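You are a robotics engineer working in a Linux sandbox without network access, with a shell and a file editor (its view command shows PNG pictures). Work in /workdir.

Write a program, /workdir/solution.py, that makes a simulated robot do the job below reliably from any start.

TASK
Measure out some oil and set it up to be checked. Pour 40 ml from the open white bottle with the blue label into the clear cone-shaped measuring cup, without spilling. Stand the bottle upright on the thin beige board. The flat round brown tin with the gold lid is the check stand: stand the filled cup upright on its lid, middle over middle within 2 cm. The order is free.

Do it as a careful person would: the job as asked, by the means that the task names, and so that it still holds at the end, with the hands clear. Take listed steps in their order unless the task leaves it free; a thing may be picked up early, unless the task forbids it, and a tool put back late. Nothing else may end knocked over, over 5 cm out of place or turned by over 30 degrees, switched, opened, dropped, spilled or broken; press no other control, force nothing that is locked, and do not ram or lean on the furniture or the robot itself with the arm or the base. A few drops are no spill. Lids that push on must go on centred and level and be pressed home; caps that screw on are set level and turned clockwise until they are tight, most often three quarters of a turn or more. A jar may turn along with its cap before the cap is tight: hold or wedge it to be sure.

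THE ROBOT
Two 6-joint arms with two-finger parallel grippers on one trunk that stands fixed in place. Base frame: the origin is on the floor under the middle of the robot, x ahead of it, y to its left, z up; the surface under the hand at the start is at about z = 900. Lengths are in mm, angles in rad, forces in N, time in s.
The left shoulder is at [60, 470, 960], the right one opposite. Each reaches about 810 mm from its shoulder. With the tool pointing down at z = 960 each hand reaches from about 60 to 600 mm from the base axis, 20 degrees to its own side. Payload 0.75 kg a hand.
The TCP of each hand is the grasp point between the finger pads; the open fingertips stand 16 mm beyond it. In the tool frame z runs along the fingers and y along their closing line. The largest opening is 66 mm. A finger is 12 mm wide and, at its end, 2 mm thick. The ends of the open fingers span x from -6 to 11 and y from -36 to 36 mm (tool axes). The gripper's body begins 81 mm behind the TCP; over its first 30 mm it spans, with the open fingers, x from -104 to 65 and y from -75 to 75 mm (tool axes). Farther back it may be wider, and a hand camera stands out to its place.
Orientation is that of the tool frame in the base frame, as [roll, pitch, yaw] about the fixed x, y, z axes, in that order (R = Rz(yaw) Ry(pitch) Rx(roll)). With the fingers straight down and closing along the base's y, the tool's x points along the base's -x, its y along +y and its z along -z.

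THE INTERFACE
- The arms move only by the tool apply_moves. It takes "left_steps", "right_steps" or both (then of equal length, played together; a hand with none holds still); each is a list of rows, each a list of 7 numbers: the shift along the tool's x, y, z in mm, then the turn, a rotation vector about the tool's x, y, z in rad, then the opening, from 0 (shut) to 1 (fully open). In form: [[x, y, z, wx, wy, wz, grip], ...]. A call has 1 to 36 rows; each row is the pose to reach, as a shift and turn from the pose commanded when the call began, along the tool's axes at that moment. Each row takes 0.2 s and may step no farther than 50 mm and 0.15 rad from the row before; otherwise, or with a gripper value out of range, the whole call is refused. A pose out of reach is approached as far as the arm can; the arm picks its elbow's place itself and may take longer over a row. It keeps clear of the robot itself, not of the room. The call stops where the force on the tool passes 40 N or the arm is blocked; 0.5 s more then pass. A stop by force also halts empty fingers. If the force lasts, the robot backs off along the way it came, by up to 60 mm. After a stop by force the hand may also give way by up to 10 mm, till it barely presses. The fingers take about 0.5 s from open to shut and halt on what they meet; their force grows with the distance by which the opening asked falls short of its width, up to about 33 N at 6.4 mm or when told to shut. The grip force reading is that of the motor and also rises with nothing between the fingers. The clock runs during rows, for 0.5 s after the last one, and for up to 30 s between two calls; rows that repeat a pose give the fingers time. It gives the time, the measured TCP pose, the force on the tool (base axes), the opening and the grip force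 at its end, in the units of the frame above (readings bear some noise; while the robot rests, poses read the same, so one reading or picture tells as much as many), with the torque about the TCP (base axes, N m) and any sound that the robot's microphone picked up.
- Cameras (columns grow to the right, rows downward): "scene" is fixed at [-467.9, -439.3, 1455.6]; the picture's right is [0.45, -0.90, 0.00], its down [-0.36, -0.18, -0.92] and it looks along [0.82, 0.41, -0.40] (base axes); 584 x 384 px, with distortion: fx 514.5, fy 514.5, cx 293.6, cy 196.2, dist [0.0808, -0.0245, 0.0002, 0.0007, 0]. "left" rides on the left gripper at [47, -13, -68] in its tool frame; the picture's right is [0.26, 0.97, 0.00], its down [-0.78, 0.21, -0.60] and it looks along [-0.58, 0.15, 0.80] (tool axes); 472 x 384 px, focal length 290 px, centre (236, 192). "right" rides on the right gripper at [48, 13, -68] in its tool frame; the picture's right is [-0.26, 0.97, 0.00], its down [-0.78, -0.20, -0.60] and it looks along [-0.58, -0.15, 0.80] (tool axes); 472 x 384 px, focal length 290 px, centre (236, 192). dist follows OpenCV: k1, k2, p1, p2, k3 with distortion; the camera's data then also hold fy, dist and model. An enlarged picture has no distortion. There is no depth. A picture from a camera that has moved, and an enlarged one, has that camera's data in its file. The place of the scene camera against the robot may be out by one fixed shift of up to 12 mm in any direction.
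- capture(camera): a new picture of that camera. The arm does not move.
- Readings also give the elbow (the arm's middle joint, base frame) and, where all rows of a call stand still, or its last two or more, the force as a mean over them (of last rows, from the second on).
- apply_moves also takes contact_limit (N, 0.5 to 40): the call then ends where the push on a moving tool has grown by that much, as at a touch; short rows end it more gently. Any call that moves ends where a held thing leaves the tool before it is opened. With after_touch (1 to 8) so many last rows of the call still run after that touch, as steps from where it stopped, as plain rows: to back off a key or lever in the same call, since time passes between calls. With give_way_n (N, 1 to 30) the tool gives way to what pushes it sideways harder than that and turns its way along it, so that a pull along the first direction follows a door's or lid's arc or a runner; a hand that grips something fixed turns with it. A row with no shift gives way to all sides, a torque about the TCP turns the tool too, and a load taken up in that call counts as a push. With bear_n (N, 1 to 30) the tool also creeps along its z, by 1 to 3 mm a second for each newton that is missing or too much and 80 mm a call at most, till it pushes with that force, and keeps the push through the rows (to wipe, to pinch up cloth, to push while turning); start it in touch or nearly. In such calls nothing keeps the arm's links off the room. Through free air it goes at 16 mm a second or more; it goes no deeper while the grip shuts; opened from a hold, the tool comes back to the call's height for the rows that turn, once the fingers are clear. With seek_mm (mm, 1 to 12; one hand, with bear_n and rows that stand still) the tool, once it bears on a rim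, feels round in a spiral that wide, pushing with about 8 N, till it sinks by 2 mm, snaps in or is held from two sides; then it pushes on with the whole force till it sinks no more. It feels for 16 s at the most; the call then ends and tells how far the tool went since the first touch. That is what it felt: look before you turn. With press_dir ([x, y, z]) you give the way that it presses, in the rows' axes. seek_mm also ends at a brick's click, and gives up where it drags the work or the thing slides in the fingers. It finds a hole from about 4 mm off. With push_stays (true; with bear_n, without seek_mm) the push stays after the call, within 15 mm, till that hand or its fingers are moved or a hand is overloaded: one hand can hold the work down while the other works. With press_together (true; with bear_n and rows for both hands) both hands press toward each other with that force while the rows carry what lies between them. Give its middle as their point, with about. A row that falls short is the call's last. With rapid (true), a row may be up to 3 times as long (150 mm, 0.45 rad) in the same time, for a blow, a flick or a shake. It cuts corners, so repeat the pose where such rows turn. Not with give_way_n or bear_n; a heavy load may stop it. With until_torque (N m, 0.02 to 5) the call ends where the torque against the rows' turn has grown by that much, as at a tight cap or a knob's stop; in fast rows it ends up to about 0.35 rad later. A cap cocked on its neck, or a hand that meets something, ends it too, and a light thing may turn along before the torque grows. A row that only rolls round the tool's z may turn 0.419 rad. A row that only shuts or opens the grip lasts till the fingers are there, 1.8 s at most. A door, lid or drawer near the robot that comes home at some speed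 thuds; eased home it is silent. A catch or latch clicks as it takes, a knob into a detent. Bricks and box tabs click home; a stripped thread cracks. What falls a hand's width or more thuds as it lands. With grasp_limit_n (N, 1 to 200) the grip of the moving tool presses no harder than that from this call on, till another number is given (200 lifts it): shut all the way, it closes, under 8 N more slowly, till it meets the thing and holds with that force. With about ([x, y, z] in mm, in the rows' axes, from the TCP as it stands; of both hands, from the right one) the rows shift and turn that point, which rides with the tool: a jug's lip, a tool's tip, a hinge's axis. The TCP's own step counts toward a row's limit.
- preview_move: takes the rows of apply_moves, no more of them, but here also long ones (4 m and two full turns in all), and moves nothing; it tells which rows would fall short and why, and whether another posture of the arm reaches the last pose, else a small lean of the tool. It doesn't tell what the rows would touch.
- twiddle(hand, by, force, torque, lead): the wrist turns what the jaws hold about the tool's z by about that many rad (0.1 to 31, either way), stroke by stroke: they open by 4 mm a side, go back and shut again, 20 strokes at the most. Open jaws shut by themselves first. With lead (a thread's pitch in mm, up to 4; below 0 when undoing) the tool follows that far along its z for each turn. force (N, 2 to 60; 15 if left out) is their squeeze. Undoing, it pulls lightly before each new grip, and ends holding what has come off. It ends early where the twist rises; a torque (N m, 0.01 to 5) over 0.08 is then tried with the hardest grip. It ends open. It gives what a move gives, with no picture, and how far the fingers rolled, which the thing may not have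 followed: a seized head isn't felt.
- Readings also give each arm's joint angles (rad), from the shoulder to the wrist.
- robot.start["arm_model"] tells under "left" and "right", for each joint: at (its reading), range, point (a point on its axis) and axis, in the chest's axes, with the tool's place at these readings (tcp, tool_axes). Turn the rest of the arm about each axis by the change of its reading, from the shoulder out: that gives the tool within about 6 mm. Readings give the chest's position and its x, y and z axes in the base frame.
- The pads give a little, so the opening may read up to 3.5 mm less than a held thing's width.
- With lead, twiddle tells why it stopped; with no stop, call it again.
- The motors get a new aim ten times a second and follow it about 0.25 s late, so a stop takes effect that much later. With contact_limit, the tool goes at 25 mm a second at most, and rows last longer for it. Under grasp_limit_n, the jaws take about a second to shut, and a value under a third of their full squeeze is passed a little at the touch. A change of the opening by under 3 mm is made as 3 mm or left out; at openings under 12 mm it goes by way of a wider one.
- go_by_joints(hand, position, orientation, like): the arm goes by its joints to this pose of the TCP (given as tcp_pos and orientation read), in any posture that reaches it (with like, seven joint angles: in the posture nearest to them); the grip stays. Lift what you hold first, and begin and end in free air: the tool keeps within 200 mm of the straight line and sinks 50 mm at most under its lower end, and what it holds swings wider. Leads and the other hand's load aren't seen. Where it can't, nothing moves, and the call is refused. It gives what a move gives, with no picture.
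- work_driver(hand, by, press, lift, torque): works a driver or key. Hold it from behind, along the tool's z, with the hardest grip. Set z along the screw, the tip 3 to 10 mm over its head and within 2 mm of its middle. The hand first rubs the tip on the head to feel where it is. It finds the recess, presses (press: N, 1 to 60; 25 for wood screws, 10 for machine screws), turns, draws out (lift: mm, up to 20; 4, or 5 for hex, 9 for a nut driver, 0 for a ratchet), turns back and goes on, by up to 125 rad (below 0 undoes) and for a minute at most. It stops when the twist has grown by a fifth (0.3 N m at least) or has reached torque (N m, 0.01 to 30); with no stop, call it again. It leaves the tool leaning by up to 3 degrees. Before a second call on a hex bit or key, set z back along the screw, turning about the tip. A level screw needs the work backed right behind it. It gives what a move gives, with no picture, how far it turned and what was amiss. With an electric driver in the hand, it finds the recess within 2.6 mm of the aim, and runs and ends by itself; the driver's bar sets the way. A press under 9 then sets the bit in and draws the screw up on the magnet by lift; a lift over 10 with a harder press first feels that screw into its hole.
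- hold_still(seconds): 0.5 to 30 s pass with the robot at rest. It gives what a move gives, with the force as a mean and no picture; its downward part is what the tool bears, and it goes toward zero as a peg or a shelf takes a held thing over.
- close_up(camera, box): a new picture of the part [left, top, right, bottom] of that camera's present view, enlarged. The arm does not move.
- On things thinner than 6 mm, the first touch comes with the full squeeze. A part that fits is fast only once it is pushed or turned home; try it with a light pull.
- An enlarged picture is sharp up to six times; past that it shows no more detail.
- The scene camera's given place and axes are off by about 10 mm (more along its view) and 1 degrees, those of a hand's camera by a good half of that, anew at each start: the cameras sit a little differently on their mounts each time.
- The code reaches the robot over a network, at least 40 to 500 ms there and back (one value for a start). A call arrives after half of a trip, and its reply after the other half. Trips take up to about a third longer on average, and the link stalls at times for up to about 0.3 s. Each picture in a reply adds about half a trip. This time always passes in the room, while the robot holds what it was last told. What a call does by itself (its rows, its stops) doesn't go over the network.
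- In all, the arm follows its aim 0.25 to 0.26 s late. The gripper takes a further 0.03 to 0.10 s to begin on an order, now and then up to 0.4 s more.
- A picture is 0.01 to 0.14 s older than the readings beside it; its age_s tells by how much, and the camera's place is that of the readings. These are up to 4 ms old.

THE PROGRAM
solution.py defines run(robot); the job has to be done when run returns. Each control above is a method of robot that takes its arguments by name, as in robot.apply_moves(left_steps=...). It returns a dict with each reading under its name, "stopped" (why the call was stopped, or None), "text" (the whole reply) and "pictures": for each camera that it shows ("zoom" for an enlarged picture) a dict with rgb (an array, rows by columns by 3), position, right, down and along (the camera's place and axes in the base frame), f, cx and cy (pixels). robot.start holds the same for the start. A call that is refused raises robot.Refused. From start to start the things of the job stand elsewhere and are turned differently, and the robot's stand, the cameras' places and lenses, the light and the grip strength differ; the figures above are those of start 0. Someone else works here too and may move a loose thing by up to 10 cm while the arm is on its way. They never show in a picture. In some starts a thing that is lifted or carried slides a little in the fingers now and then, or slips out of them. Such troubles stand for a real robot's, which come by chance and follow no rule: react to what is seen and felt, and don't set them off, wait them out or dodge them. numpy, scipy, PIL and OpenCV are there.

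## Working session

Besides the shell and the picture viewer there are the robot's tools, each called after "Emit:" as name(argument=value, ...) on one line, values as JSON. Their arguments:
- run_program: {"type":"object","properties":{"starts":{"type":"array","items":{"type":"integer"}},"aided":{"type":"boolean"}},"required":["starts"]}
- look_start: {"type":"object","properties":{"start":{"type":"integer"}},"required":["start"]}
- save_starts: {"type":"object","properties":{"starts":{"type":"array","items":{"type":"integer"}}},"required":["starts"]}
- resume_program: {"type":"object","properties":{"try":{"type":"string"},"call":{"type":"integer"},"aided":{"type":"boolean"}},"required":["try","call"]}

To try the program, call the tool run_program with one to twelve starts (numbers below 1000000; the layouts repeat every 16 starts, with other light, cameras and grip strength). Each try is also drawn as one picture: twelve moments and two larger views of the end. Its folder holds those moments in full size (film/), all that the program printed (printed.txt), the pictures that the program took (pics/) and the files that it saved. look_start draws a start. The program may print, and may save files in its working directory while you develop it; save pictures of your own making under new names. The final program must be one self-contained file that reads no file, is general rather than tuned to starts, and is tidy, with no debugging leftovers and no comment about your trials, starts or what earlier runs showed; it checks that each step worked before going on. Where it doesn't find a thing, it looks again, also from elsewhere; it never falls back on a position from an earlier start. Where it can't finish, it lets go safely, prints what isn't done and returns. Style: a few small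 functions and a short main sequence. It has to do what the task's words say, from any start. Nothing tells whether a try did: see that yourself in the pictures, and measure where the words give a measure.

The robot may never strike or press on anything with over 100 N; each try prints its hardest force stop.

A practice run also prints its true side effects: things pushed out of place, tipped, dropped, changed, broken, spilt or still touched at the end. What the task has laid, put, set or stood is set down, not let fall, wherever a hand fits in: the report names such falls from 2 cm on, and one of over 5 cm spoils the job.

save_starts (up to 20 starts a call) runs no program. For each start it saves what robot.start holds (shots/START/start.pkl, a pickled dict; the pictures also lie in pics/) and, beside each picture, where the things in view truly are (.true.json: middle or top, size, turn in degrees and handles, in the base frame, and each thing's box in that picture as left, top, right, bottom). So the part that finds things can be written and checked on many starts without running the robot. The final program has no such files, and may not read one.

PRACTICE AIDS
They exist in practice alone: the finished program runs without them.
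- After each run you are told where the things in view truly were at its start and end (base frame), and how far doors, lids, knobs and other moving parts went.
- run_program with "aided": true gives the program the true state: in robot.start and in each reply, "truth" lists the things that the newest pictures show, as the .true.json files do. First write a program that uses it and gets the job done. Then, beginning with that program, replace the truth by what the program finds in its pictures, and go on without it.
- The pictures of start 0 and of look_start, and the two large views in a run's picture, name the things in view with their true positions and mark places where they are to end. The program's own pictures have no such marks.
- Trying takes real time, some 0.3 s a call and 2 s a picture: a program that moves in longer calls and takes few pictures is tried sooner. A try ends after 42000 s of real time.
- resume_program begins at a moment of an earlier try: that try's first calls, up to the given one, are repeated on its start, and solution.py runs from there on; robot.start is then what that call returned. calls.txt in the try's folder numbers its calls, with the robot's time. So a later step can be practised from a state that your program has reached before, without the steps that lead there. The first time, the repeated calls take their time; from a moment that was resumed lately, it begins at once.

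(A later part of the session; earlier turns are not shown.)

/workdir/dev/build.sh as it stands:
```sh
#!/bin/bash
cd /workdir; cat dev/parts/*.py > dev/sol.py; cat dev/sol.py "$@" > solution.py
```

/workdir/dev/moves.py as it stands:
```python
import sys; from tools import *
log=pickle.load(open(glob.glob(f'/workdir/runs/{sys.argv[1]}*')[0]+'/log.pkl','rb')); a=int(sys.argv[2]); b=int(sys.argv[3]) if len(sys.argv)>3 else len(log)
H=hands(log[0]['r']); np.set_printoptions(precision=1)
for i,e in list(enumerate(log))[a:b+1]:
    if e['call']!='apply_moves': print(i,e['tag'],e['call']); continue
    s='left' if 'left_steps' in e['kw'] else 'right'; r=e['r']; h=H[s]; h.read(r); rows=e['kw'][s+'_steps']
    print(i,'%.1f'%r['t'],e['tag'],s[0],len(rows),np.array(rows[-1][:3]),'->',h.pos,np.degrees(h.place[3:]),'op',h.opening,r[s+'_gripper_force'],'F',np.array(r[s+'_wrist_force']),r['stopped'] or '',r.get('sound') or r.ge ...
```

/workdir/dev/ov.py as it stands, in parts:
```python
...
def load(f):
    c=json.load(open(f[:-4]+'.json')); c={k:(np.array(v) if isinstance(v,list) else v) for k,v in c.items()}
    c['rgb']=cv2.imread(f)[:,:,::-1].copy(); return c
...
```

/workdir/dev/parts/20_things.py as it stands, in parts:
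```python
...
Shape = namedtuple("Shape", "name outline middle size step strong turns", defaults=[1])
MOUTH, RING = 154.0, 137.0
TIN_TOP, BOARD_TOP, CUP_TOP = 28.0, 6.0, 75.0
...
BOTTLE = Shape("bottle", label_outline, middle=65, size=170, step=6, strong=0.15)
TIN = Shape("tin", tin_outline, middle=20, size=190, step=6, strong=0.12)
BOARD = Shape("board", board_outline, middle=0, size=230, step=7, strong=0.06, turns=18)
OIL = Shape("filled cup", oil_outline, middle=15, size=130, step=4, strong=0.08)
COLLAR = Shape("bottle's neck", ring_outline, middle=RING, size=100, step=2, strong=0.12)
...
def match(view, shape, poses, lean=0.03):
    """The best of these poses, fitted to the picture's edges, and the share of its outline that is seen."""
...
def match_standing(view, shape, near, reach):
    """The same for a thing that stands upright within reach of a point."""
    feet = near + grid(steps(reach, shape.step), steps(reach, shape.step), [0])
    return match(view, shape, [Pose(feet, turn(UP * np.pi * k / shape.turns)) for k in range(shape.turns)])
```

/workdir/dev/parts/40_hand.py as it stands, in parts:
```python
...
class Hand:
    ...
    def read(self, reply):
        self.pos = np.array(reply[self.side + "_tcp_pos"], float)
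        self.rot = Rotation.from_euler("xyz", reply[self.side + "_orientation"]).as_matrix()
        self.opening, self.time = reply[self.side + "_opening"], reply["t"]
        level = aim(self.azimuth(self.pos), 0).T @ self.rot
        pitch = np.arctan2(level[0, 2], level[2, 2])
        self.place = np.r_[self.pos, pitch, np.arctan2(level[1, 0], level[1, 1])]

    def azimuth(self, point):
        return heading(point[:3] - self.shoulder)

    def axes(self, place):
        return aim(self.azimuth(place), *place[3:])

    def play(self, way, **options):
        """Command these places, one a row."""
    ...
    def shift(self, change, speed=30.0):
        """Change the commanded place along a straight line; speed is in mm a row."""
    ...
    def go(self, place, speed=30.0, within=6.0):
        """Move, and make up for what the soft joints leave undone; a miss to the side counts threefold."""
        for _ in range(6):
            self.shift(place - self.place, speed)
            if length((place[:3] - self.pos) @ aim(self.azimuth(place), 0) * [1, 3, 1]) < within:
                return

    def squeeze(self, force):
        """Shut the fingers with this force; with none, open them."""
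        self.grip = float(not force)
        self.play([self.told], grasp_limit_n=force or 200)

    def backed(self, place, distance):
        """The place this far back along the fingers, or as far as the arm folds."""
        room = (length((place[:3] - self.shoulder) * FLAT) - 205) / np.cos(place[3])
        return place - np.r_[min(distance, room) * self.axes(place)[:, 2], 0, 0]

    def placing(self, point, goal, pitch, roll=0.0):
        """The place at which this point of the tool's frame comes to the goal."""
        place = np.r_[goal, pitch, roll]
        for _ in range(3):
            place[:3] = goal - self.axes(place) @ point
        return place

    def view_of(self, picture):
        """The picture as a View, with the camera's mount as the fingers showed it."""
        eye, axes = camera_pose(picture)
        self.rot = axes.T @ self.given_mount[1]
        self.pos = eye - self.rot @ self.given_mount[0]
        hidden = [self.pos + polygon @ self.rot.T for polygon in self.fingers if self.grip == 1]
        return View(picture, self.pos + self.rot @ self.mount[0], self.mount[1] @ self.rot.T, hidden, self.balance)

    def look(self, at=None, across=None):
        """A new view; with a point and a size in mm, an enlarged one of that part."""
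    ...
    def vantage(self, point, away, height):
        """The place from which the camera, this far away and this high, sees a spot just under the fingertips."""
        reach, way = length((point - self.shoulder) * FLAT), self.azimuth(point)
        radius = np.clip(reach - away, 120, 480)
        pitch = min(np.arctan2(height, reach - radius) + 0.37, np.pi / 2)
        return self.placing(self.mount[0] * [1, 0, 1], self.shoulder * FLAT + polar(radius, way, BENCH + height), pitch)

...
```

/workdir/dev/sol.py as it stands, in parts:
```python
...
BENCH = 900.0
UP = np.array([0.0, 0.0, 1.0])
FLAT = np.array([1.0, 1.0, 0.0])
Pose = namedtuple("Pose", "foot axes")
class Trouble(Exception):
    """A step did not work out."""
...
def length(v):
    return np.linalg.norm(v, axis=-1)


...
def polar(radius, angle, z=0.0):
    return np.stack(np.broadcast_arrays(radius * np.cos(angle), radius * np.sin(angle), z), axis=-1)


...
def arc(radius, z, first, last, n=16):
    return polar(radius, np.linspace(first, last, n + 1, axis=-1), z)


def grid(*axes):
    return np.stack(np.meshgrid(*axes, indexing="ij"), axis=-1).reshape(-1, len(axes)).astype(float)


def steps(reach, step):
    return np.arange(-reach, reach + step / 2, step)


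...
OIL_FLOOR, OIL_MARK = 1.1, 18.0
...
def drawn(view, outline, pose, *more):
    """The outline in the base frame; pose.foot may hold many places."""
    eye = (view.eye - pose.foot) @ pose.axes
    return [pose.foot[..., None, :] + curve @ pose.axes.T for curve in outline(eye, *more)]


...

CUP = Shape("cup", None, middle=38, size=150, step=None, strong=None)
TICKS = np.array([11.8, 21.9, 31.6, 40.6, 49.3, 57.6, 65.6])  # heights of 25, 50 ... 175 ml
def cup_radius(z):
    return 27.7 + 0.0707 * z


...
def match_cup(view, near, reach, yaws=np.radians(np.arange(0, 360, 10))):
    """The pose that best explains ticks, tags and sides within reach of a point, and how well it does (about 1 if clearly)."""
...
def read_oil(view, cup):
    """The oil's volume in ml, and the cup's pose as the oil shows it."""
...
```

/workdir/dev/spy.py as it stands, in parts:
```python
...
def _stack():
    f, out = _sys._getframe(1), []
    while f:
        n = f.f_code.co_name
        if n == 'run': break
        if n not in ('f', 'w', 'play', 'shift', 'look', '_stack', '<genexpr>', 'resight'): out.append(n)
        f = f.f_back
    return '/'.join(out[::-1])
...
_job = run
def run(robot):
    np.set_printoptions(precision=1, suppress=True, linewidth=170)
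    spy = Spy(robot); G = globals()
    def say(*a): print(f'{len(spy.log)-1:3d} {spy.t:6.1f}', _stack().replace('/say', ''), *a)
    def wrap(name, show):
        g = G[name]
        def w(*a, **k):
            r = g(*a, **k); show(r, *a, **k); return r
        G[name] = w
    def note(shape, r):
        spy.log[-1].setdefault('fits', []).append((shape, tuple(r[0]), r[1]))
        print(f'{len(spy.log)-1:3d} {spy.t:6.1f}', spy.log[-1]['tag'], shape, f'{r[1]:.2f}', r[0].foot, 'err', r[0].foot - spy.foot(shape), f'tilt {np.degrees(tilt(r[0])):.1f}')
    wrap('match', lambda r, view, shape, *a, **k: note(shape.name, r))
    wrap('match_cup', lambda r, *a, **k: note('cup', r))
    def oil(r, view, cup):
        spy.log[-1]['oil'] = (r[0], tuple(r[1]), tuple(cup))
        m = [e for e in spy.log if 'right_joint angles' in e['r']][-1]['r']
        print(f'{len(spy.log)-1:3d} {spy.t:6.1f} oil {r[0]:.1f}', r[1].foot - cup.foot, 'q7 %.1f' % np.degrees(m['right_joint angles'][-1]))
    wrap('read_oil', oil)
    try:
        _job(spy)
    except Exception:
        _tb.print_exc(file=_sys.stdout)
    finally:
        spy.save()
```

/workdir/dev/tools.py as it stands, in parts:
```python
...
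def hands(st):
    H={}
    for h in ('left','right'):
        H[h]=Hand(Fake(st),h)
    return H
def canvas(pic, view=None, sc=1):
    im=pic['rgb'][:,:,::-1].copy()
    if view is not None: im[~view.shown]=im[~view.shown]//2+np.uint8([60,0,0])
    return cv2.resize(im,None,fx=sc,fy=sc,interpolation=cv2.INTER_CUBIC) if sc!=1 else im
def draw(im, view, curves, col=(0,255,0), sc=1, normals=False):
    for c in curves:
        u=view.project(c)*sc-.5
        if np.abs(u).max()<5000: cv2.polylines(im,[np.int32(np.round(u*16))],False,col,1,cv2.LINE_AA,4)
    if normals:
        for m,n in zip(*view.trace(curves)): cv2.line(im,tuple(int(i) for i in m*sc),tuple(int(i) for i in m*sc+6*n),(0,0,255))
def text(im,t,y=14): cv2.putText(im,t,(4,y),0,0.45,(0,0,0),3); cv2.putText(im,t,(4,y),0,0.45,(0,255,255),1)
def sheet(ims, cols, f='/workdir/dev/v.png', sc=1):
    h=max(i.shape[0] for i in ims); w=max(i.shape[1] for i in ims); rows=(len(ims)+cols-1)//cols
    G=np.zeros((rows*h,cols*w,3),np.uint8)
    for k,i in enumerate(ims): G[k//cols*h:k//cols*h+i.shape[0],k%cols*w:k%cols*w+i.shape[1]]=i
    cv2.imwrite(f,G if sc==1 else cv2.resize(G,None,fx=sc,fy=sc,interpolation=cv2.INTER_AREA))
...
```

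```bash
cd /workdir; cat > dev/parts/50_job.py <<'E'


# ---------------------------------------------------------------- finding things

last_seen = {}


def sight(hand, shape, near, reach, least=0.6):
    """The thing's pose, if the hand's camera shows it standing within reach of a point."""
    view = hand.look(near + shape.middle * UP, shape.size + 2 * reach)
    pose, share = match_cup(view, near, reach) if shape is CUP else match_standing(view, shape, near, reach)
    return pose if share > least else None


def resight(hand, shape, reach, least=0.6):
    """The same for a thing that should be near where it was last seen."""
    pose = sight(hand, shape, last_seen[shape.name], reach, least)
    if not pose:
        raise Trouble(f"the {shape.name} is no longer where it was")
    last_seen[shape.name] = pose.foot
    return pose


def find(hand, shape):
    """Search the bench, from where the thing was last seen or else the middle, and confirm it from closer by."""
    spots = grid([400, 280, 520], steps(400, 200), [BENCH])
    first = last_seen.get(shape.name, spots[2])
    costs = length((spots - first) * [3, 1, 0]) + 0.5 * length(spots - hand.shoulder)
    for spot in [first, *(spot for spot in spots[costs.argsort()] if length(spot - first) > 50)]:
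        hand.go(hand.vantage(spot, 290, 300), speed=45, within=60)
        pose = sight(hand, shape, spot, 150, least=0.45)
        if pose:
            hand.go(hand.vantage(pose.foot, 240, 230), within=40)
            pose = sight(hand, shape, pose.foot, 45)
        if pose:
            last_seen[shape.name] = pose.foot
            return pose.foot
    raise Trouble(f"the {shape.name} is not to be seen")


# ---------------------------------------------------------------- taking, carrying and setting down

Grasp = namedtuple("Grasp", "shape height pitch force")
Load = namedtuple("Load", "grasp pose width origin")  # the pose is in the tool's frame

BOTTLE_GRASP, CUP_GRASP = Grasp(BOTTLE, 80, 0.2, 35), Grasp(OIL, 32, 0.95, 16)
PADS = np.array([4.5, 0.0, 0.0])
RISE = np.array([0.0, 0.0, 1.0, 0.0, 0.0])


def held(hand):
    return Pose(hand.pos + hand.rot @ hand.load.pose.foot, hand.rot @ hand.load.pose.axes)


def in_tool(hand, pose):
    return Pose((pose.foot - hand.pos) @ hand.rot, hand.rot.T @ pose.axes)


def holding(hand):
    return hand.load and abs(hand.opening - hand.load.width) < 6


def bringing(hand, goal, height=0.0, roll=0.0):
    """The place at which the held thing's axis, at this height over its foot, comes to the goal."""
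    foot, axes = hand.load.pose
    return hand.placing(foot + height * axes[:, 2], goal, hand.load.grasp.pitch, roll)


def check_hold(hand):
    """Make sure that the thing still sits well in the fingers, and note how."""
    grasp, expected = hand.load.grasp, held(hand)
    feet = expected.foot + grid(steps(4, 2), steps(4, 2), steps(20, 2))
    pose, share = match(hand.look(), grasp.shape, [Pose(feet, expected.axes)], lean=0.08)
    height = (hand.pos - pose.foot) @ pose.axes[:, 2]
    if not holding(hand) or share < 0.25 or abs(height - grasp.height) > 18:
        raise Trouble(f"the {grasp.shape.name} has slipped")
    hand.load = hand.load._replace(pose=in_tool(hand, pose))


def take(hand, grasp):
    """Come up to the thing along the fingers, looking again on the way, grip it and lift it."""
    foot = find(hand, grasp.shape)
    for back, speed, within, reach in (110, 30, 15, 40), (70, 15, 8, 16), (36, 12, 5, 12), (18, 8, 4, 0), (0, 6, 5, 0):
        hand.go(hand.backed(hand.placing(PADS, foot + grasp.height * UP, grasp.pitch), back), speed, within)
        if reach:
            foot = resight(hand, grasp.shape, reach, least=0.35).foot
    hand.squeeze(grasp.force)
    if hand.opening < 45:
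        raise Trouble(f"the fingers missed the {grasp.shape.name}")
    hand.load = Load(grasp, in_tool(hand, Pose(foot, np.eye(3))), hand.opening, hand.place)
    hand.go(hand.place + 40 * RISE, speed=10, within=10)
    check_hold(hand)


def carry(hand, place):
    """Take the load there, swinging the arm where it is drawn in the most."""
    near, far = sorted((hand.pos, place[:3]), key=hand.radius)
    corner = hand.shoulder * FLAT + polar(hand.radius(near), hand.azimuth(far), max(near[2], far[2]))
    hand.go(np.r_[corner, place[3:]], speed=15, within=25)
    hand.go(place, speed=15, within=10)


def watch(watcher, hand):
    """Where the other hand's camera sees the held thing."""
    shape, expected = hand.load.grasp.shape, held(hand)
    view = watcher.look(expected.foot + shape.middle * expected.axes[:, 2], shape.size + 100)
    feet = expected.foot + grid(*[steps(48, shape.step)] * 3)
    pose, share = match(view, shape, [Pose(feet, expected.axes)])
    if share < 0.4:
        raise Trouble(f"the {shape.name} is not to be seen in the hand")
    return pose


def lower(hand):
    """Let the load down until it stands."""
    hand.play([hand.told] * 25, bear_n=2, press_dir=(-UP @ hand.axes(hand.told)).tolist())


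def release(hand):
    """Open the fingers and take them clear."""
    hand.squeeze(None)
    hand.load = None
    hand.go(hand.backed(hand.place, 75), speed=10, within=25)
    hand.go(hand.place + max(BENCH + 230 - hand.pos[2], 0) * RISE, within=40)


def let_go(hand):
    """Put back whatever the hand still holds, and clear the bench."""
    if holding(hand):
        carry(hand, hand.load.origin + 40 * RISE)
        lower(hand)
    release(hand)


def stand(hand, watcher, base, top, tolerance):
    """Stand the load on the middle of the base, as the other hand's camera shows the two."""
    shape = hand.load.grasp.shape
    carry(hand, bringing(hand, last_seen[base.name] * FLAT + (BENCH + top + 30) * UP))
    watcher.go(watcher.vantage(last_seen[base.name], 300, 260), speed=45, within=40)
    for reach in 140, 20, 20, 20, 20:
        goal = resight(watcher, base, reach, least=0.45).foot + top * UP
        miss = (goal - watch(watcher, hand).foot) * FLAT
        if length(miss) < 4:
            break
        hand.go(hand.place + np.r_[miss, 0, 0], speed=10, within=5)
    lower(hand)
    watch(watcher, hand)
    release(hand)
    last_seen[shape.name] = goal
    miss = resight(watcher, shape, 30, least=0.45).foot - resight(watcher, base, 20, least=0.35).foot
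    if length(miss * FLAT) > tolerance:
        raise Trouble(f"the {shape.name} stands off the middle of the {base.name}")


# ---------------------------------------------------------------- pouring

DOSE = 40.0
TIP = np.radians([0.0, 0.0, 0.0, 0.0, -1.0])


def observe(watcher):
    """Settle the camera beside the cup. Returns the cup's pose."""
    watcher.go(watcher.vantage(find(watcher, CUP), 205, 95))
    return resight(watcher, CUP, 30)


def gauge(watcher, cup):
    return read_oil(watcher.look(cup.foot + 75 * UP, 200), cup)[0]


def trickle(hand, watcher, cup, volume):
    """Tip on while the oil runs too slowly and back while it runs too fast, until the dose is nearly in."""
    gain = 0.0
    while volume + gain < DOSE - 0.5:
        if hand.place[4] < -2.0:
            raise Trouble("no more oil comes")
        wanted = np.clip((DOSE - volume) / 4, 0.8, 5)
        hand.shift(np.clip(0.25 * (wanted - gain) + 0.08 * wanted, -1.5, 1.0) * TIP)
        before, volume = volume, gauge(watcher, cup)
        gain = max(volume - before, 0)


def pour(hand, watcher, cup):
    """Bring the bottle's mouth over the cup and fill that up to the dose."""
    def over(foot):
        return bringing(hand, foot + 122 * UP, MOUTH + 2, -np.pi / 2) * [1, 1, 1, 1, 0]

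    for _ in range(2):
        cup = sight(watcher, CUP, cup.foot, 30) or observe(watcher)
        aside = np.r_[polar(45, hand.azimuth(cup.foot) - np.pi / 2), 0, 0]
        carry(hand, over(cup.foot) + aside)
    check_hold(hand)
    place = over(cup.foot + held(hand).foot - watch(watcher, hand).foot)
    hand.go(place + aside, speed=10)
    try:
        hand.go(place + 50 * TIP, speed=15, within=5)
        volume = gauge(watcher, cup)
        while volume < DOSE - 1.5:
            trickle(hand, watcher, cup, volume)
            hand.shift(-6 * TIP)
            hand.robot.hold_still(seconds=2)
            volume = gauge(watcher, cup)
            if volume < DOSE - 1.5:
                hand.shift(5 * TIP)
    finally:
        hand.shift((np.degrees(hand.told[4]) + 40) * TIP, speed=15)
        hand.go(place + aside, speed=15, within=15)
    print(f"The cup holds {volume:.0f} ml.")


# ---------------------------------------------------------------- the job

def measure_out(left, right):
    find(right, BOARD)
    cup = observe(left)
    take(right, BOTTLE_GRASP)
    pour(right, left, cup)
    watcher = left
    for d in (120, 90):
        watcher.look(cup.foot + 25 * UP, d)


def stand_bottle(left, right):
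    release(left)
    if not right.load:
        find(right, BOARD)
        take(right, BOTTLE_GRASP)
    stand(right, left, BOARD, BOARD_TOP, tolerance=25)


def stand_cup(left, right):
    right.go(right.home, speed=45, within=60)
    find(left, TIN)
    take(left, CUP_GRASP)
    stand(left, right, TIN, TIN_TOP, tolerance=14)


def attempt(step, left, right):
    for _ in range(4):
        try:
            step(left, right)
            return True
        except Trouble as trouble:
            print(f"Trouble: {trouble}.")
            let_go(right)
            let_go(left)
    return False


def run(robot):
    last_seen.clear()
    left, right = Hand(robot, "left"), Hand(robot, "right")
    for step in measure_out, stand_bottle, stand_cup:
        if not attempt(step, left, right):
            print("Not done:", step.__name__)
            return
E
python - <<'E'
p='/workdir/dev/parts/40_hand.py'; s=open(p).read()
s=s.replace('''    def axes(self, place):''','''    def radius(self, point):
        return length((point[:3] - self.shoulder) * FLAT)

    def axes(self, place):''')
s=s.replace("room = (length((place[:3] - self.shoulder) * FLAT) - 205) / np.cos(place[3])","room = max(self.radius(place) - 205, 0) / max(np.cos(place[3]), 0.1)")
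s=s.replace("reach, way = length((point - self.shoulder) * FLAT), self.azimuth(point)","reach, way = self.radius(point), self.azimuth(point)")
open(p,'w').write(s)
p='/workdir/dev/parts/20_things.py'; s=open(p).read()
s=s.replace('Shape("filled cup"','Shape("cup"')
open(p,'w').write(s)
p='/workdir/dev/spy.py'; s=open(p).read()
s=s.replace("    try:\n        _job(spy)","""    _play = Hand.play
    def w(self, way, **k):
        try: _play(self, way, **k)
        finally: spy.log[-1]['told'] = self.told.copy()
    Hand.play = w
    try:
        _job(spy)""").replace("'resight'","'resight', 'attempt'")
open(p,'w').write(s)
p='/workdir/dev/moves.py'; s=open(p).read()
s=s.replace("np.degrees(h.place[3:]),","np.degrees(h.place[3:]),'lag',h.pos-e['told'][:3],")
open(p,'w').write(s)
E
dev/build.sh dev/spy.py; python -c "import solution"
```

```text
(no output)
```

Emit:
run_program(starts=[0], aided=true)

```text
start 0: the program ran to its end; ended at 317 s after 256 calls; force stops 0; side effects: none; picture: runs/016_start0/film.png
truly, at the start (base frame, mm): oil bottle middle [431.0, -173.0, 979.0], turned -139.0 degrees; measuring cup middle [458.0, -52.0, 938.0], turned -107.0 degrees; batch board middle [297.0, -383.0, 903.0], turned 90.0 degrees; wax tin middle [356.0, 172.0, 914.0], turned -110.0 degrees; lid middle [300.0, -130.0, 908.0], turned -90.0 degrees; hinge arm middle [547.0, -329.0, 940.0], turned to -0.0 degrees (shut 0.0, open 100.0); second cup bit middle [396.0, 809.0, 1102.0], turned to 0.0 degrees (shut 0.0, open 360.0); hinge arm middle [547.0, -411.0, 940.0], turned to -0.0 degrees (shut 0.0, open 100.0); second boring head middle [394.0, 809.0, 1290.0], slid to -0.0 (shut 0.0, open 192.0); cup hinge middle [565.0, -328.0, 910.0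], turned -88.0 degrees; cup hinge middle [565.0, -412.0, 910.0], turned -93.0 degrees; hinge arm middle [625.0, -329.0, 940.0], turned to -0.0 degrees (shut 0.0, open 100.0); hinge arm middle [625.0, -412.0, 940.0], turned to -0.0 degrees (shut 0.0, open 100.0); door panel middle [644.0, 328.0, 963.0], turned -90.0 degrees; cup hinge middle [643.0, -328.0, 910.0], turned -86.0 degrees; door panel middle [644.0, 331.0, 945.0], turned -91.0 degrees
truly, at the end (base frame, mm): oil bottle middle [293.0, -381.0, 985.0], turned -164.0 degrees; measuring cup middle [348.0, 160.0, 966.0], turned -100.0 degrees; batch board middle [297.0, -383.0, 903.0], turned 90.0 degrees; wax tin middle [356.0, 172.0, 914.0], turned -110.0 degrees; lid middle [300.0, -130.0, 908.0], turned -90.0 degrees; door panel middle [644.0, 328.0, 963.0], turned -90.0 degrees; door panel middle [644.0, 331.0, 945.0], turned -91.0 degrees; door panel middle [645.0, 337.0, 927.0], turned -89.0 degrees; door panel middle [645.0, 340.0, 909.0], turned -90.0 degrees; bored door panel middle [640.0, -65.0, 909.0], turned -89.0 degrees
truly, parts that move: hinge arm turns from 0 (shut) to 100 (open) degrees: -0 at the start, -0 to -0 on the way, -0 at the end; second cup bit turns from 0 (shut) to 360 (open) degrees: 0 at the start, 0 to 0 on the way, 0 at the end; hinge arm turns from 0 (shut) to 100 (open) degrees: -0 at the start, -0 to -0 on the way, -0 at the end; second boring head slides from 0 (shut) to 192 (open) mm: -0 at the start, -0 to -0 on the way, -0 at the end; hinge arm turns from 0 (shut) to 100 (open) degrees: -0 at the start, -0 to -0 on the way, -0 at the end; hinge arm turns from 0 (shut) to 100 (open) degrees: -0 at the start, -0 to -0 on the way, -0 at the end; emergency stop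 button slides from 0 (shut) to 12 (open) mm: 0 at the start, 0 to 0 on the way, 0 at the end; drill head switch turns from 0 (shut) to 90 (open) degrees: 0 at the start, 0 to 0 on the way, 0 at the end
.6] err [ -1.   10.7 -12.4] tilt 2.0
193  229.3 stand_bottle/stand/watch bottle 0.68 [ 296.4 -370.   922.3] err [ 2.4  5.  -8.7] tilt 1.1
195  236.3 stand_bottle/stand/watch bottle 0.64 [ 299.4 -367.9  915.1] err [ 2.4  6.1 -7.9] tilt 0.8
199  243.0 stand_bottle/stand/sight bottle 0.70 [ 292.7 -371.6  897.4] err [-0.3  9.4 -8.6] tilt 2.0
200  243.0 stand_bottle/stand/sight board 0.79 [ 296.2 -372.6  887. ] err [ -0.8  10.4 -13. ] tilt 1.9
203  249.4 stand_cup/find/sight tin 0.11 [467.4 -38.9 904.2] err [ 111.4 -210.9    4.2] tilt 0.5
205  251.8 stand_cup/find/sight tin 0.63 [346.6 175.8 890.9] err [-9.4  3.8 -9.1] tilt 0.9
207  253.9 stand_cup/find/sight tin 0.78 [351.2 176.5 889.9] err [ -4.8   4.5 -10.1] tilt 1.7
209  256.3 stand_cup/take/find/sight cup 0.90 [456.2 -50.6 880.7] err [ -1.8   1.4 -19.3] tilt 1.9
211  258.4 stand_cup/take/find/sight cup 0.70 [454.2 -44.  890.4] err [-3.8  8.  -9.6] tilt 3.3
213  260.8 stand_cup/take/sight cup 0.62 [458.9 -44.3 892.5] err [ 0.9  7.7 -7.5] tilt 4.0
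215  262.9 stand_cup/take/sight cup 0.50 [459.  -43.7 894.8] err [ 1.   8.3 -5.2] tilt 3.5
217  265.0 stand_cup/take/sight cup 0.57 [460.4 -44.7 894.1] err [ 2.4  7.3 -5.9] tilt 3.2
225  275.1 stand_cup/take/check_hold cup 0.50 [464.3 -45.3 933.9] err [ 5.3  7.7 -6.1] tilt 1.8
230  286.2 stand_cup/stand/sight tin 0.76 [361.5 168.3 891.7] err [ 5.5 -3.7 -8.3] tilt 1.1
231  286.2 stand_cup/stand/watch cup 0.50 [355.6 172.3 952. ] err [ 7.6  1.3 -8. ] tilt 7.6
235  290.6 stand_cup/stand/sight tin 0.74 [360.8 167.  893.2] err [ 4.8 -5.  -6.8] tilt 1.6
236  290.6 stand_cup/stand/watch cup 0.65 [357.8 158.1 958.9] err [ 4.8 -6.9 -2.1] tilt 9.4
240  295.1 stand_cup/stand/sight tin 0.72 [361.  167.3 892.9] err [ 5.  -4.7 -7.1] tilt 1.4
241  295.1 stand_cup/stand/watch cup 0.47 [365.2 177.8 950.9] err [  8.2   2.8 -10.1] tilt 7.4
245  299.8 stand_cup/stand/sight tin 0.74 [360.8 167.  893. ] err [ 4.8 -5.  -7. ] tilt 1.7
246  299.8 stand_cup/stand/watch cup 0.57 [365.8 170.1 952.6] err [ 14.8   5.1 -13.4] tilt 2.8
248  302.1 stand_cup/stand/sight tin 0.72 [360.9 167.  892.8] err [ 4.9 -5.  -7.2] tilt 1.6
249  302.1 stand_cup/stand/watch cup 0.53 [362.6 167.9 951.2] err [ 15.6   5.9 -14.8] tilt 1.5
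251  309.3 stand_cup/stand/watch cup 0.47 [358.9 168.2 929.8] err [ 12.9   8.2 -14.2] tilt 3.8
255  315.8 stand_cup/stand/sight cup 0.80 [356.1 161.7 914.2] err [  8.1   1.7 -13.8] tilt 0.4
256  315.8 stand_cup/stand/sight tin 0.83 [360.6 167.  893. ] err [ 4.6 -5.  -7. ] tilt 1.7
```

```bash
cd /workdir; cp dev/sol.py dev/sol_016.py; sed -n 12,200p runs/016_start0/printed.txt | cut -c1-130 | awk '!/ oil 0.0 /' | head -75; cd dev; python moves.py 016 186 | grep -v close_up | cut -c1-190 | grep -E "lower|release|squeeze"
```

```text
 26   38.8 measure_out/take/sight bottle 0.57 [ 430.3 -174.9  901. ] err [-0.7 -1.9  1. ] tilt 2.5
 29   41.9 measure_out/take/sight bottle 0.48 [ 430.6 -174.5  901.4] err [-0.4 -1.5  1.4] tilt 2.3
 35   50.5 measure_out/take/check_hold bottle 0.29 [ 435.4 -170.5  917.9] err [2.4 1.5 3.9] tilt 2.1
Trouble: the bottle has slipped.
 46   73.8 measure_out/find/sight board 1.00 [ 294.4 -386.4  897.4] err [-2.6 -3.4 -2.6] tilt 1.3
 48   76.2 measure_out/find/sight board 0.94 [ 294.8 -386.   897. ] err [-2.2 -3.  -3. ] tilt 1.1
 50   78.5 measure_out/observe/find/sight cup 0.55 [452.9 -45.1 887.3] err [ -5.1   6.9 -12.7] tilt 1.6
 52   85.5 measure_out/observe/find/sight cup 1.06 [453.7 -43.4 893. ] err [-4.3  8.6 -7. ] tilt 1.8
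 54   88.5 measure_out/observe/sight cup 0.90 [460.9 -42.1 893.2] err [ 2.9  9.9 -6.8] tilt 0.3
 56   91.3 measure_out/take/find/sight bottle 0.84 [ 441.7 -170.6  894.7] err [ 4.7 -3.6 -5.3] tilt 1.1
 58   93.6 measure_out/take/find/sight bottle 0.71 [ 437.1 -171.9  900.2] err [ 0.1 -4.9  0.2] tilt 1.0
 60   96.6 measure_out/take/sight bottle 0.57 [ 437.4 -168.7  900.4] err [ 0.4 -1.7  0.4] tilt 2.3
 63   99.7 measure_out/take/sight bottle 0.57 [ 436.6 -168.8  900.9] err [-0.4 -1.8  0.9] tilt 2.4
 65  101.7 measure_out/take/sight bottle 0.46 [ 436.5 -168.4  901.4] err [-0.5 -1.4  1.4] tilt 2.3
 71  109.9 measure_out/take/check_hold bottle 0.38 [ 438.1 -164.6  943.6] err [ 2.1 -0.6  3.6] tilt 1.6
 72  109.9 measure_out/pour/sight cup 0.89 [461.7 -43.3 892.3] err [ 3.7  8.7 -7.7] tilt 1.2
 76  116.5 measure_out/pour/sight cup 0.89 [460.9 -43.6 892.2] err [ 2.9  8.4 -7.8] tilt 1.4
 79  119.5 measure_out/pour/check_hold bottle 0.43 [ 547.6 -122.   925.9] err [ 1.6 -1.   3.9] tilt 1.6
 80  119.5 measure_out/pour/watch bottle 0.62 [ 552.2 -114.7  915.9] err [ 6.2  6.3 -6.1] tilt 0.9
158  185.6 oil 8.3 [ 2.3 -3.5 -3.6] q7 -86.5
160  187.2 oil 14.1 [ 0.5 -0.3 -0.9] q7 -86.5
162  188.9 oil 18.2 [ 1.8 -1.7 -2. ] q7 -86.5
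164  190.6 oil 21.3 [ 1.8 -1.7 -1.9] q7 -86.8
166  192.3 oil 22.4 [ 1.2 -0.8 -0.8] q7 -87.9
168  194.0 oil 30.4 [ 2.3 -2.3 -2.3] q7 -89.3
170  195.7 oil 34.4 [ 1.9 -1.4 -1.7] q7 -89.0
172  197.3 oil 36.5 [ 2.1 -2.1 -1.6] q7 -87.8
174  199.1 oil 39.5 [ 1.5 -0.9 -2.1] q7 -87.8
177  203.6 oil 39.8 [ 1.6 -1.1 -2.2] q7 -81.5
The cup holds 40 ml.
188  225.6 stand_bottle/stand/sight board 0.88 [ 294.6 -372.6  890.8] err [-2.4 10.4 -9.2] tilt 2.4
189  225.6 stand_bottle/stand/watch bottle 0.66 [ 283.8 -387.6  920.1] err [ 1.8  4.4 -8.9] tilt 0.8
192  229.3 stand_bottle/stand/sight board 0.83 [ 296.  -372.3  887.6] err [ -1.   10.7 -12.4] tilt 2.0
193  229.3 stand_bottle/stand/watch bottle 0.68 [ 296.4 -370.   922.3] err [ 2.4  5.  -8.7] tilt 1.1
195  236.3 stand_bottle/stand/watch bottle 0.64 [ 299.4 -367.9  915.1] err [ 2.4  6.1 -7.9] tilt 0.8
199  243.0 stand_bottle/stand/sight bottle 0.70 [ 292.7 -371.6  897.4] err [-0.3  9.4 -8.6] tilt 2.0
200  243.0 stand_bottle/stand/sight board 0.79 [ 296.2 -372.6  887. ] err [ -0.8  10.4 -13. ] tilt 1.9
203  249.4 stand_cup/find/sight tin 0.11 [467.4 -38.9 904.2] err [ 111.4 -210.9    4.2] tilt 0.5
205  251.8 stand_cup/find/sight tin 0.63 [346.6 175.8 890.9] err [-9.4  3.8 -9.1] tilt 0.9
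207  253.9 stand_cup/find/sight tin 0.78 [351.2 176.5 889.9] err [ -4.8   4.5 -10.1] tilt 1.7
209  256.3 stand_cup/take/find/sight cup 0.90 [456.2 -50.6 880.7] err [ -1.8   1.4 -19.3] tilt 1.9
211  258.4 stand_cup/take/find/sight cup 0.70 [454.2 -44.  890.4] err [-3.8  8.  -9.6] tilt 3.3
213  260.8 stand_cup/take/sight cup 0.62 [458.9 -44.3 892.5] err [ 0.9  7.7 -7.5] tilt 4.0
215  262.9 stand_cup/take/sight cup 0.50 [459.  -43.7 894.8] err [ 1.   8.3 -5.2] tilt 3.5
217  265.0 stand_cup/take/sight cup 0.57 [460.4 -44.7 894.1] err [ 2.4  7.3 -5.9] tilt 3.2
225  275.1 stand_cup/take/check_hold cup 0.50 [464.3 -45.3 933.9] err [ 5.3  7.7 -6.1] tilt 1.8
230  286.2 stand_cup/stand/sight tin 0.76 [361.5 168.3 891.7] err [ 5.5 -3.7 -8.3] tilt 1.1
231  286.2 stand_cup/stand/watch cup 0.50 [355.6 172.3 952. ] err [ 7.6  1.3 -8. ] tilt 7.6
235  290.6 stand_cup/stand/sight tin 0.74 [360.8 167.  893.2] err [ 4.8 -5.  -6.8] tilt 1.6
236  290.6 stand_cup/stand/watch cup 0.65 [357.8 158.1 958.9] err [ 4.8 -6.9 -2.1] tilt 9.4
240  295.1 stand_cup/stand/sight tin 0.72 [361.  167.3 892.9] err [ 5.  -4.7 -7.1] tilt 1.4
241  295.1 stand_cup/stand/watch cup 0.47 [365.2 177.8 950.9] err [  8.2   2.8 -10.1] tilt 7.4
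245  299.8 stand_cup/stand/sight tin 0.74 [360.8 167.  893. ] err [ 4.8 -5.  -7. ] tilt 1.7
246  299.8 stand_cup/stand/watch cup 0.57 [365.8 170.1 952.6] err [ 14.8   5.1 -13.4] tilt 2.8
248  302.1 stand_cup/stand/sight tin 0.72 [360.9 167.  892.8] err [ 4.9 -5.  -7.2] tilt 1.6
249  302.1 stand_cup/stand/watch cup 0.53 [362.6 167.9 951.2] err [ 15.6   5.9 -14.8] tilt 1.5
251  309.3 stand_cup/stand/watch cup 0.47 [358.9 168.2 929.8] err [ 12.9   8.2 -14.2] tilt 3.8
255  315.8 stand_cup/stand/sight cup 0.80 [356.1 161.7 914.2] err [  8.1   1.7 -13.8] tilt 0.4
256  315.8 stand_cup/stand/sight tin 0.83 [360.6 167.  893. ] err [ 4.6 -5.  -7. ] tilt 1.7
194 236.3 stand_bottle/stand/lower r 25 [0. 0. 0.] -> [ 308.5 -371.  1015.3] [10.7  0.3] lag [  0.7   0.5 -35.1] op 52.8 30.8 F [-4.3 -0.7 10.9]  
196 239.1 stand_bottle/stand/release/squeeze r 1 [0. 0. 0.] -> [ 308.  -371.1 1014.2] [11.   0.4] lag [  0.2   0.4 -36.2] op 65.7 0.0 F [ 3.5  0.3 -4.5]  
197 241.3 stand_bottle/stand/release/go r 7 [  0.2  -0.1 -63.2] -> [ 255.  -393.5 1024.5] [10.5  0. ] lag [  4.9   1.  -38. ] op 65.7 0.1 F [9.7 4.2 4.1]  
198 243.0 stand_bottle/stand/release/go r 4 [-103.5    0.3  -20.5] -> [ 251.1 -394.3 1124.9] [10.3  0. ] lag [  1.    0.2 -43.1] op 65.7 0.0 F [ -6.3  -3.  -11.8]  
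221 271.0 stand_cup/take/squeeze l 1 [0. 0. 0.] -> [463.4 -47.9 930. ] [54.2 -0.2] lag [ 1.1  1.4 -1.9] op 57.9 15.0 F [-13.7  17.8  -0.5]  
250 309.3 stand_cup/stand/lower l 25 [0. 0. 0.] -> [352.8 161.  971.1] [53.8 -0.1] lag [  0.1   0.6 -21.5] op 57.0 15.3 F [2.2 0.1 6. ]  
252 311.7 stand_cup/stand/release/squeeze l 1 [0. 0. 0.] -> [352.3 161.3 970.1] [54.  -0.2] lag [ -0.4   0.9 -22.5] op 66.0 0.0 F [-2.7  0.6 -2. ]  
253 314.1 stand_cup/stand/release/go l 8 [ -0.1  -0.  -75. ] -> [ 323.8  192.5 1019.1] [55.2 -0.3] lag [  1.5   0.  -34.2] op 66.0 0.1 F [ 7.  -4.6 -3.5]  
254 315.8 stand_cup/stand/release/go l 4 [-65.4  -0.4 -89.6] -> [ 323.2  192.5 1127.6] [55.4 -0.3] lag [  0.9   0.  -36.6] op 66.0 0.0 F [ 0.7 -0.1 -8. ]  
```

View /workdir/runs/016_start0/film.png

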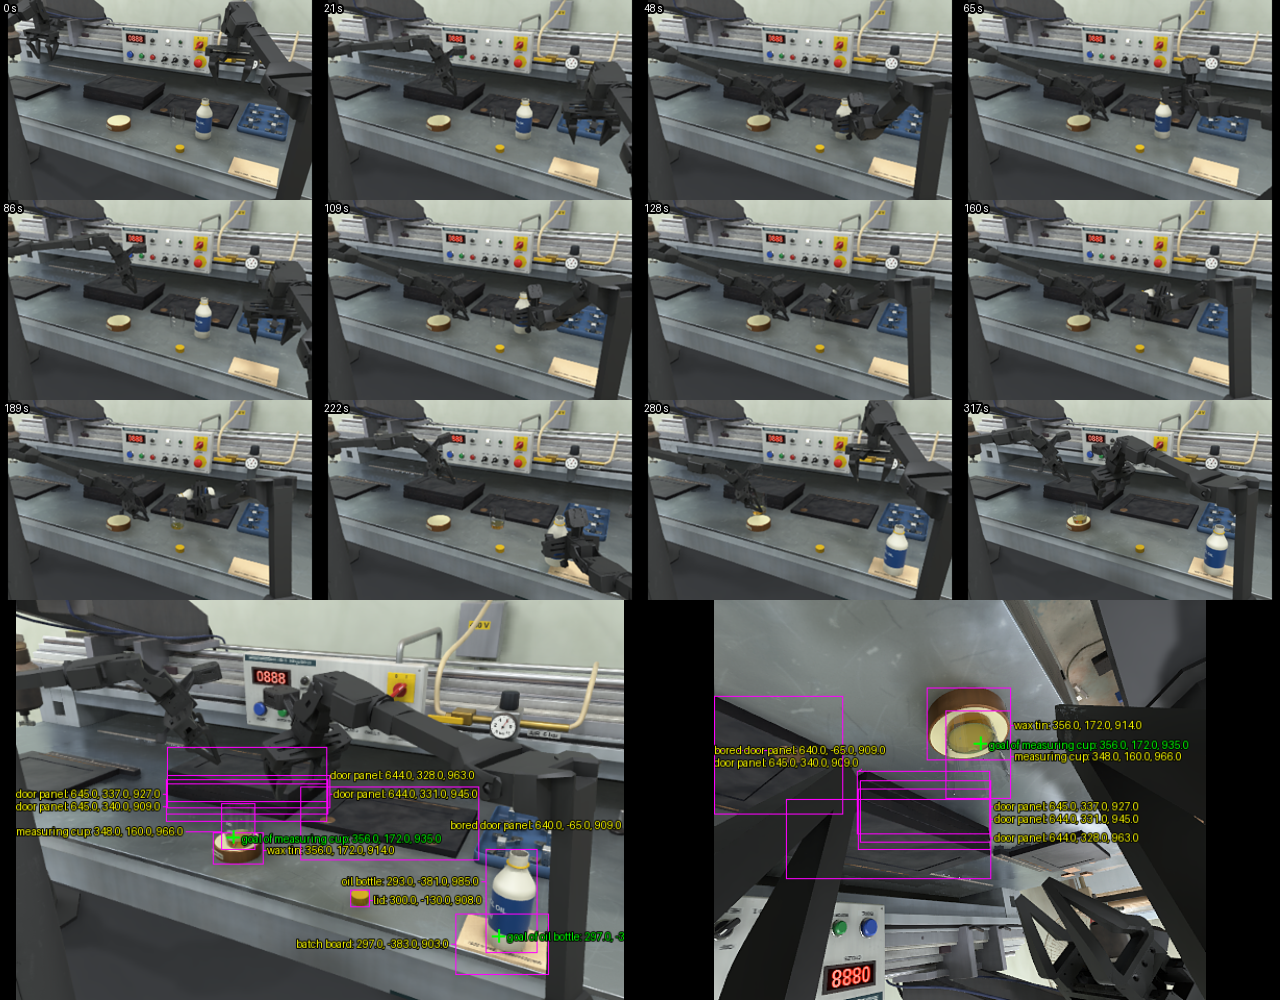

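```bash
cd /workdir; cat >> dev/tools.py <<'E'
SH={'bottle':BOTTLE,'tin':TIN,'board':BOARD,'cup':OIL}
class Run:
    def __init__(s,name):
        s.dir=glob.glob(f'/workdir/runs/{name}*')[0]; s.log=pickle.load(open(s.dir+'/log.pkl','rb')); s.H=hands(s.log[0]['r'])
    def at(s,i):
        """picture, view, truth of call i"""
        T={}
        for e in s.log[:i+1]:
            T.update({t['name']:t for t in e['r'].get('truth',[])})
            if e['call']=='apply_moves':
                for h in s.H:
                    if h+'_steps' in e['kw']: s.H[h].grip=e['kw'][h+'_steps'][-1][6]
                    s.H[h].read(e['r'])
        e=s.log[i]; pic=list(e['r']['pictures'].values())[0]; s.hand=s.H[e['kw']['camera']]
        return pic,s.hand.view_of(pic),T
    def show(s,i,sc=1,plain=False):
        pic,v,T=s.at(i); im=canvas(pic,None,sc); e=s.log[i]
        for name,pose,share in ([] if plain else e.get('fits',[])):
            pose=Pose(*pose)
            if name=='cup' and ('observe' in e['tag'] or 'pour' in e['tag']):
                draw(im,v,[pose.foot+arc(cup_radius(z),z,0,2*np.pi,40)@pose.axes.T for z in (0,75)],sc=sc)
            elif name in SH: draw(im,v,drawn(v,SH[name].outline,pose),sc=sc)
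            text(im,f'{name} {share:.2f}',30)
        if 'oil' in e and e['oil'][0] and not plain:
            draw(im,v,drawn(v,oil_outline,Pose(*e['oil'][1]),np.interp(e['oil'][0],25*np.arange(8),np.r_[OIL_FLOOR,TICKS])),sc=sc); text(im,'%.1f ml'%e['oil'][0],30)
        text(im,f"{i} {e['tag'][-40:]}")
        return im
E
cat > dev/show.py <<'E'
import sys; from tools import *
# show.py cols scale RUN:i,j,k ...
ims=[]
for a in sys.argv[3:]:
    n,ii=a.split(':'); R=Run(n); ims+=[R.show(int(i.rstrip('p')),plain=i.endswith('p')) for i in ii.split(',')]
sheet(ims,int(sys.argv[1]),sc=float(sys.argv[2]))
E
cd dev; python show.py 3 1 016:71,80,179p,193,217,225,231,249,255
```

```text
Traceback (most recent call last):
  File "/workdir/dev/show.py", line 5, in <module>
    n,ii=a.split(':'); R=Run(n); ims+=[R.show(int(i.rstrip('p')),plain=i.endswith('p')) for i in ii.split(',')]
                                       ~~~~~~^^^^^^^^^^^^^^^^^^^^^^^^^^^^^^^^^^^^^^^^^^
  File "/workdir/dev/tools.py", line 61, in show
    pic,v,T=s.at(i); im=canvas(pic,None,sc); e=s.log[i]
            ~~~~^^^
  File "/workdir/dev/tools.py", line 58, in at
    e=s.log[i]; pic=list(e['r']['pictures'].values())[0]; s.hand=s.H[e['kw']['camera']]
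                    ~~~~~~~~~~~~~~~~~~~~~~~~~~~~~~~~~^^^
IndexError: list index out of range
```

View /workdir/dev/v.png

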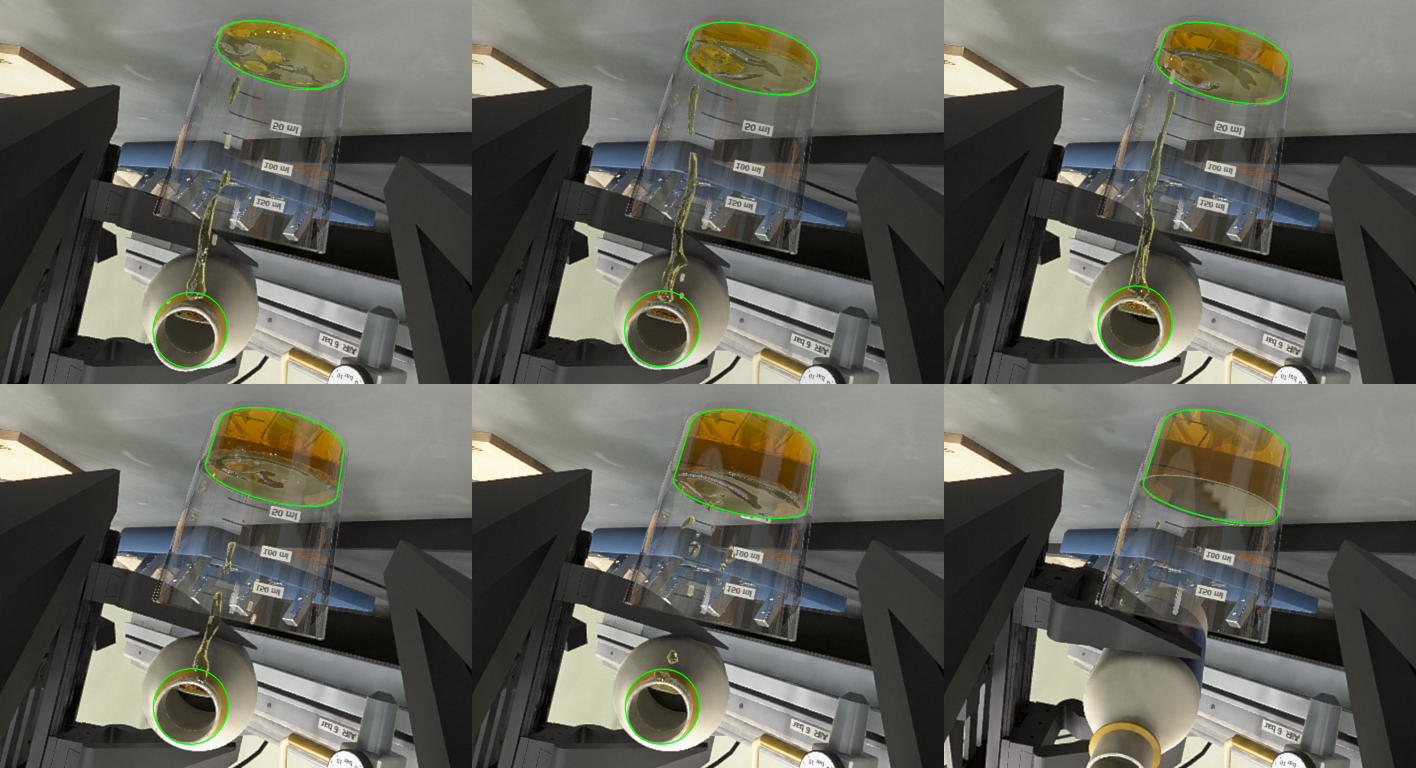

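```bash
cd /workdir/dev; rm v.png; python - <<'E'
from tools import *
R=Run('016')
for i in range(176,186): print(i,R.log[i]['call'],R.log[i]['tag'])
E
python show.py 3 1 016:71,80,170,193,217,225,231,249,255
```

```text
176 hold_still measure_out/pour
177 close_up measure_out/pour/gauge
178 apply_moves measure_out/pour
179 apply_moves measure_out/pour/go
180 close_up measure_out
181 close_up measure_out
182 apply_moves stand_bottle/release/squeeze
183 apply_moves stand_bottle/release/go
184 apply_moves stand_bottle/release/go
185 apply_moves stand_bottle/stand/carry/go
```

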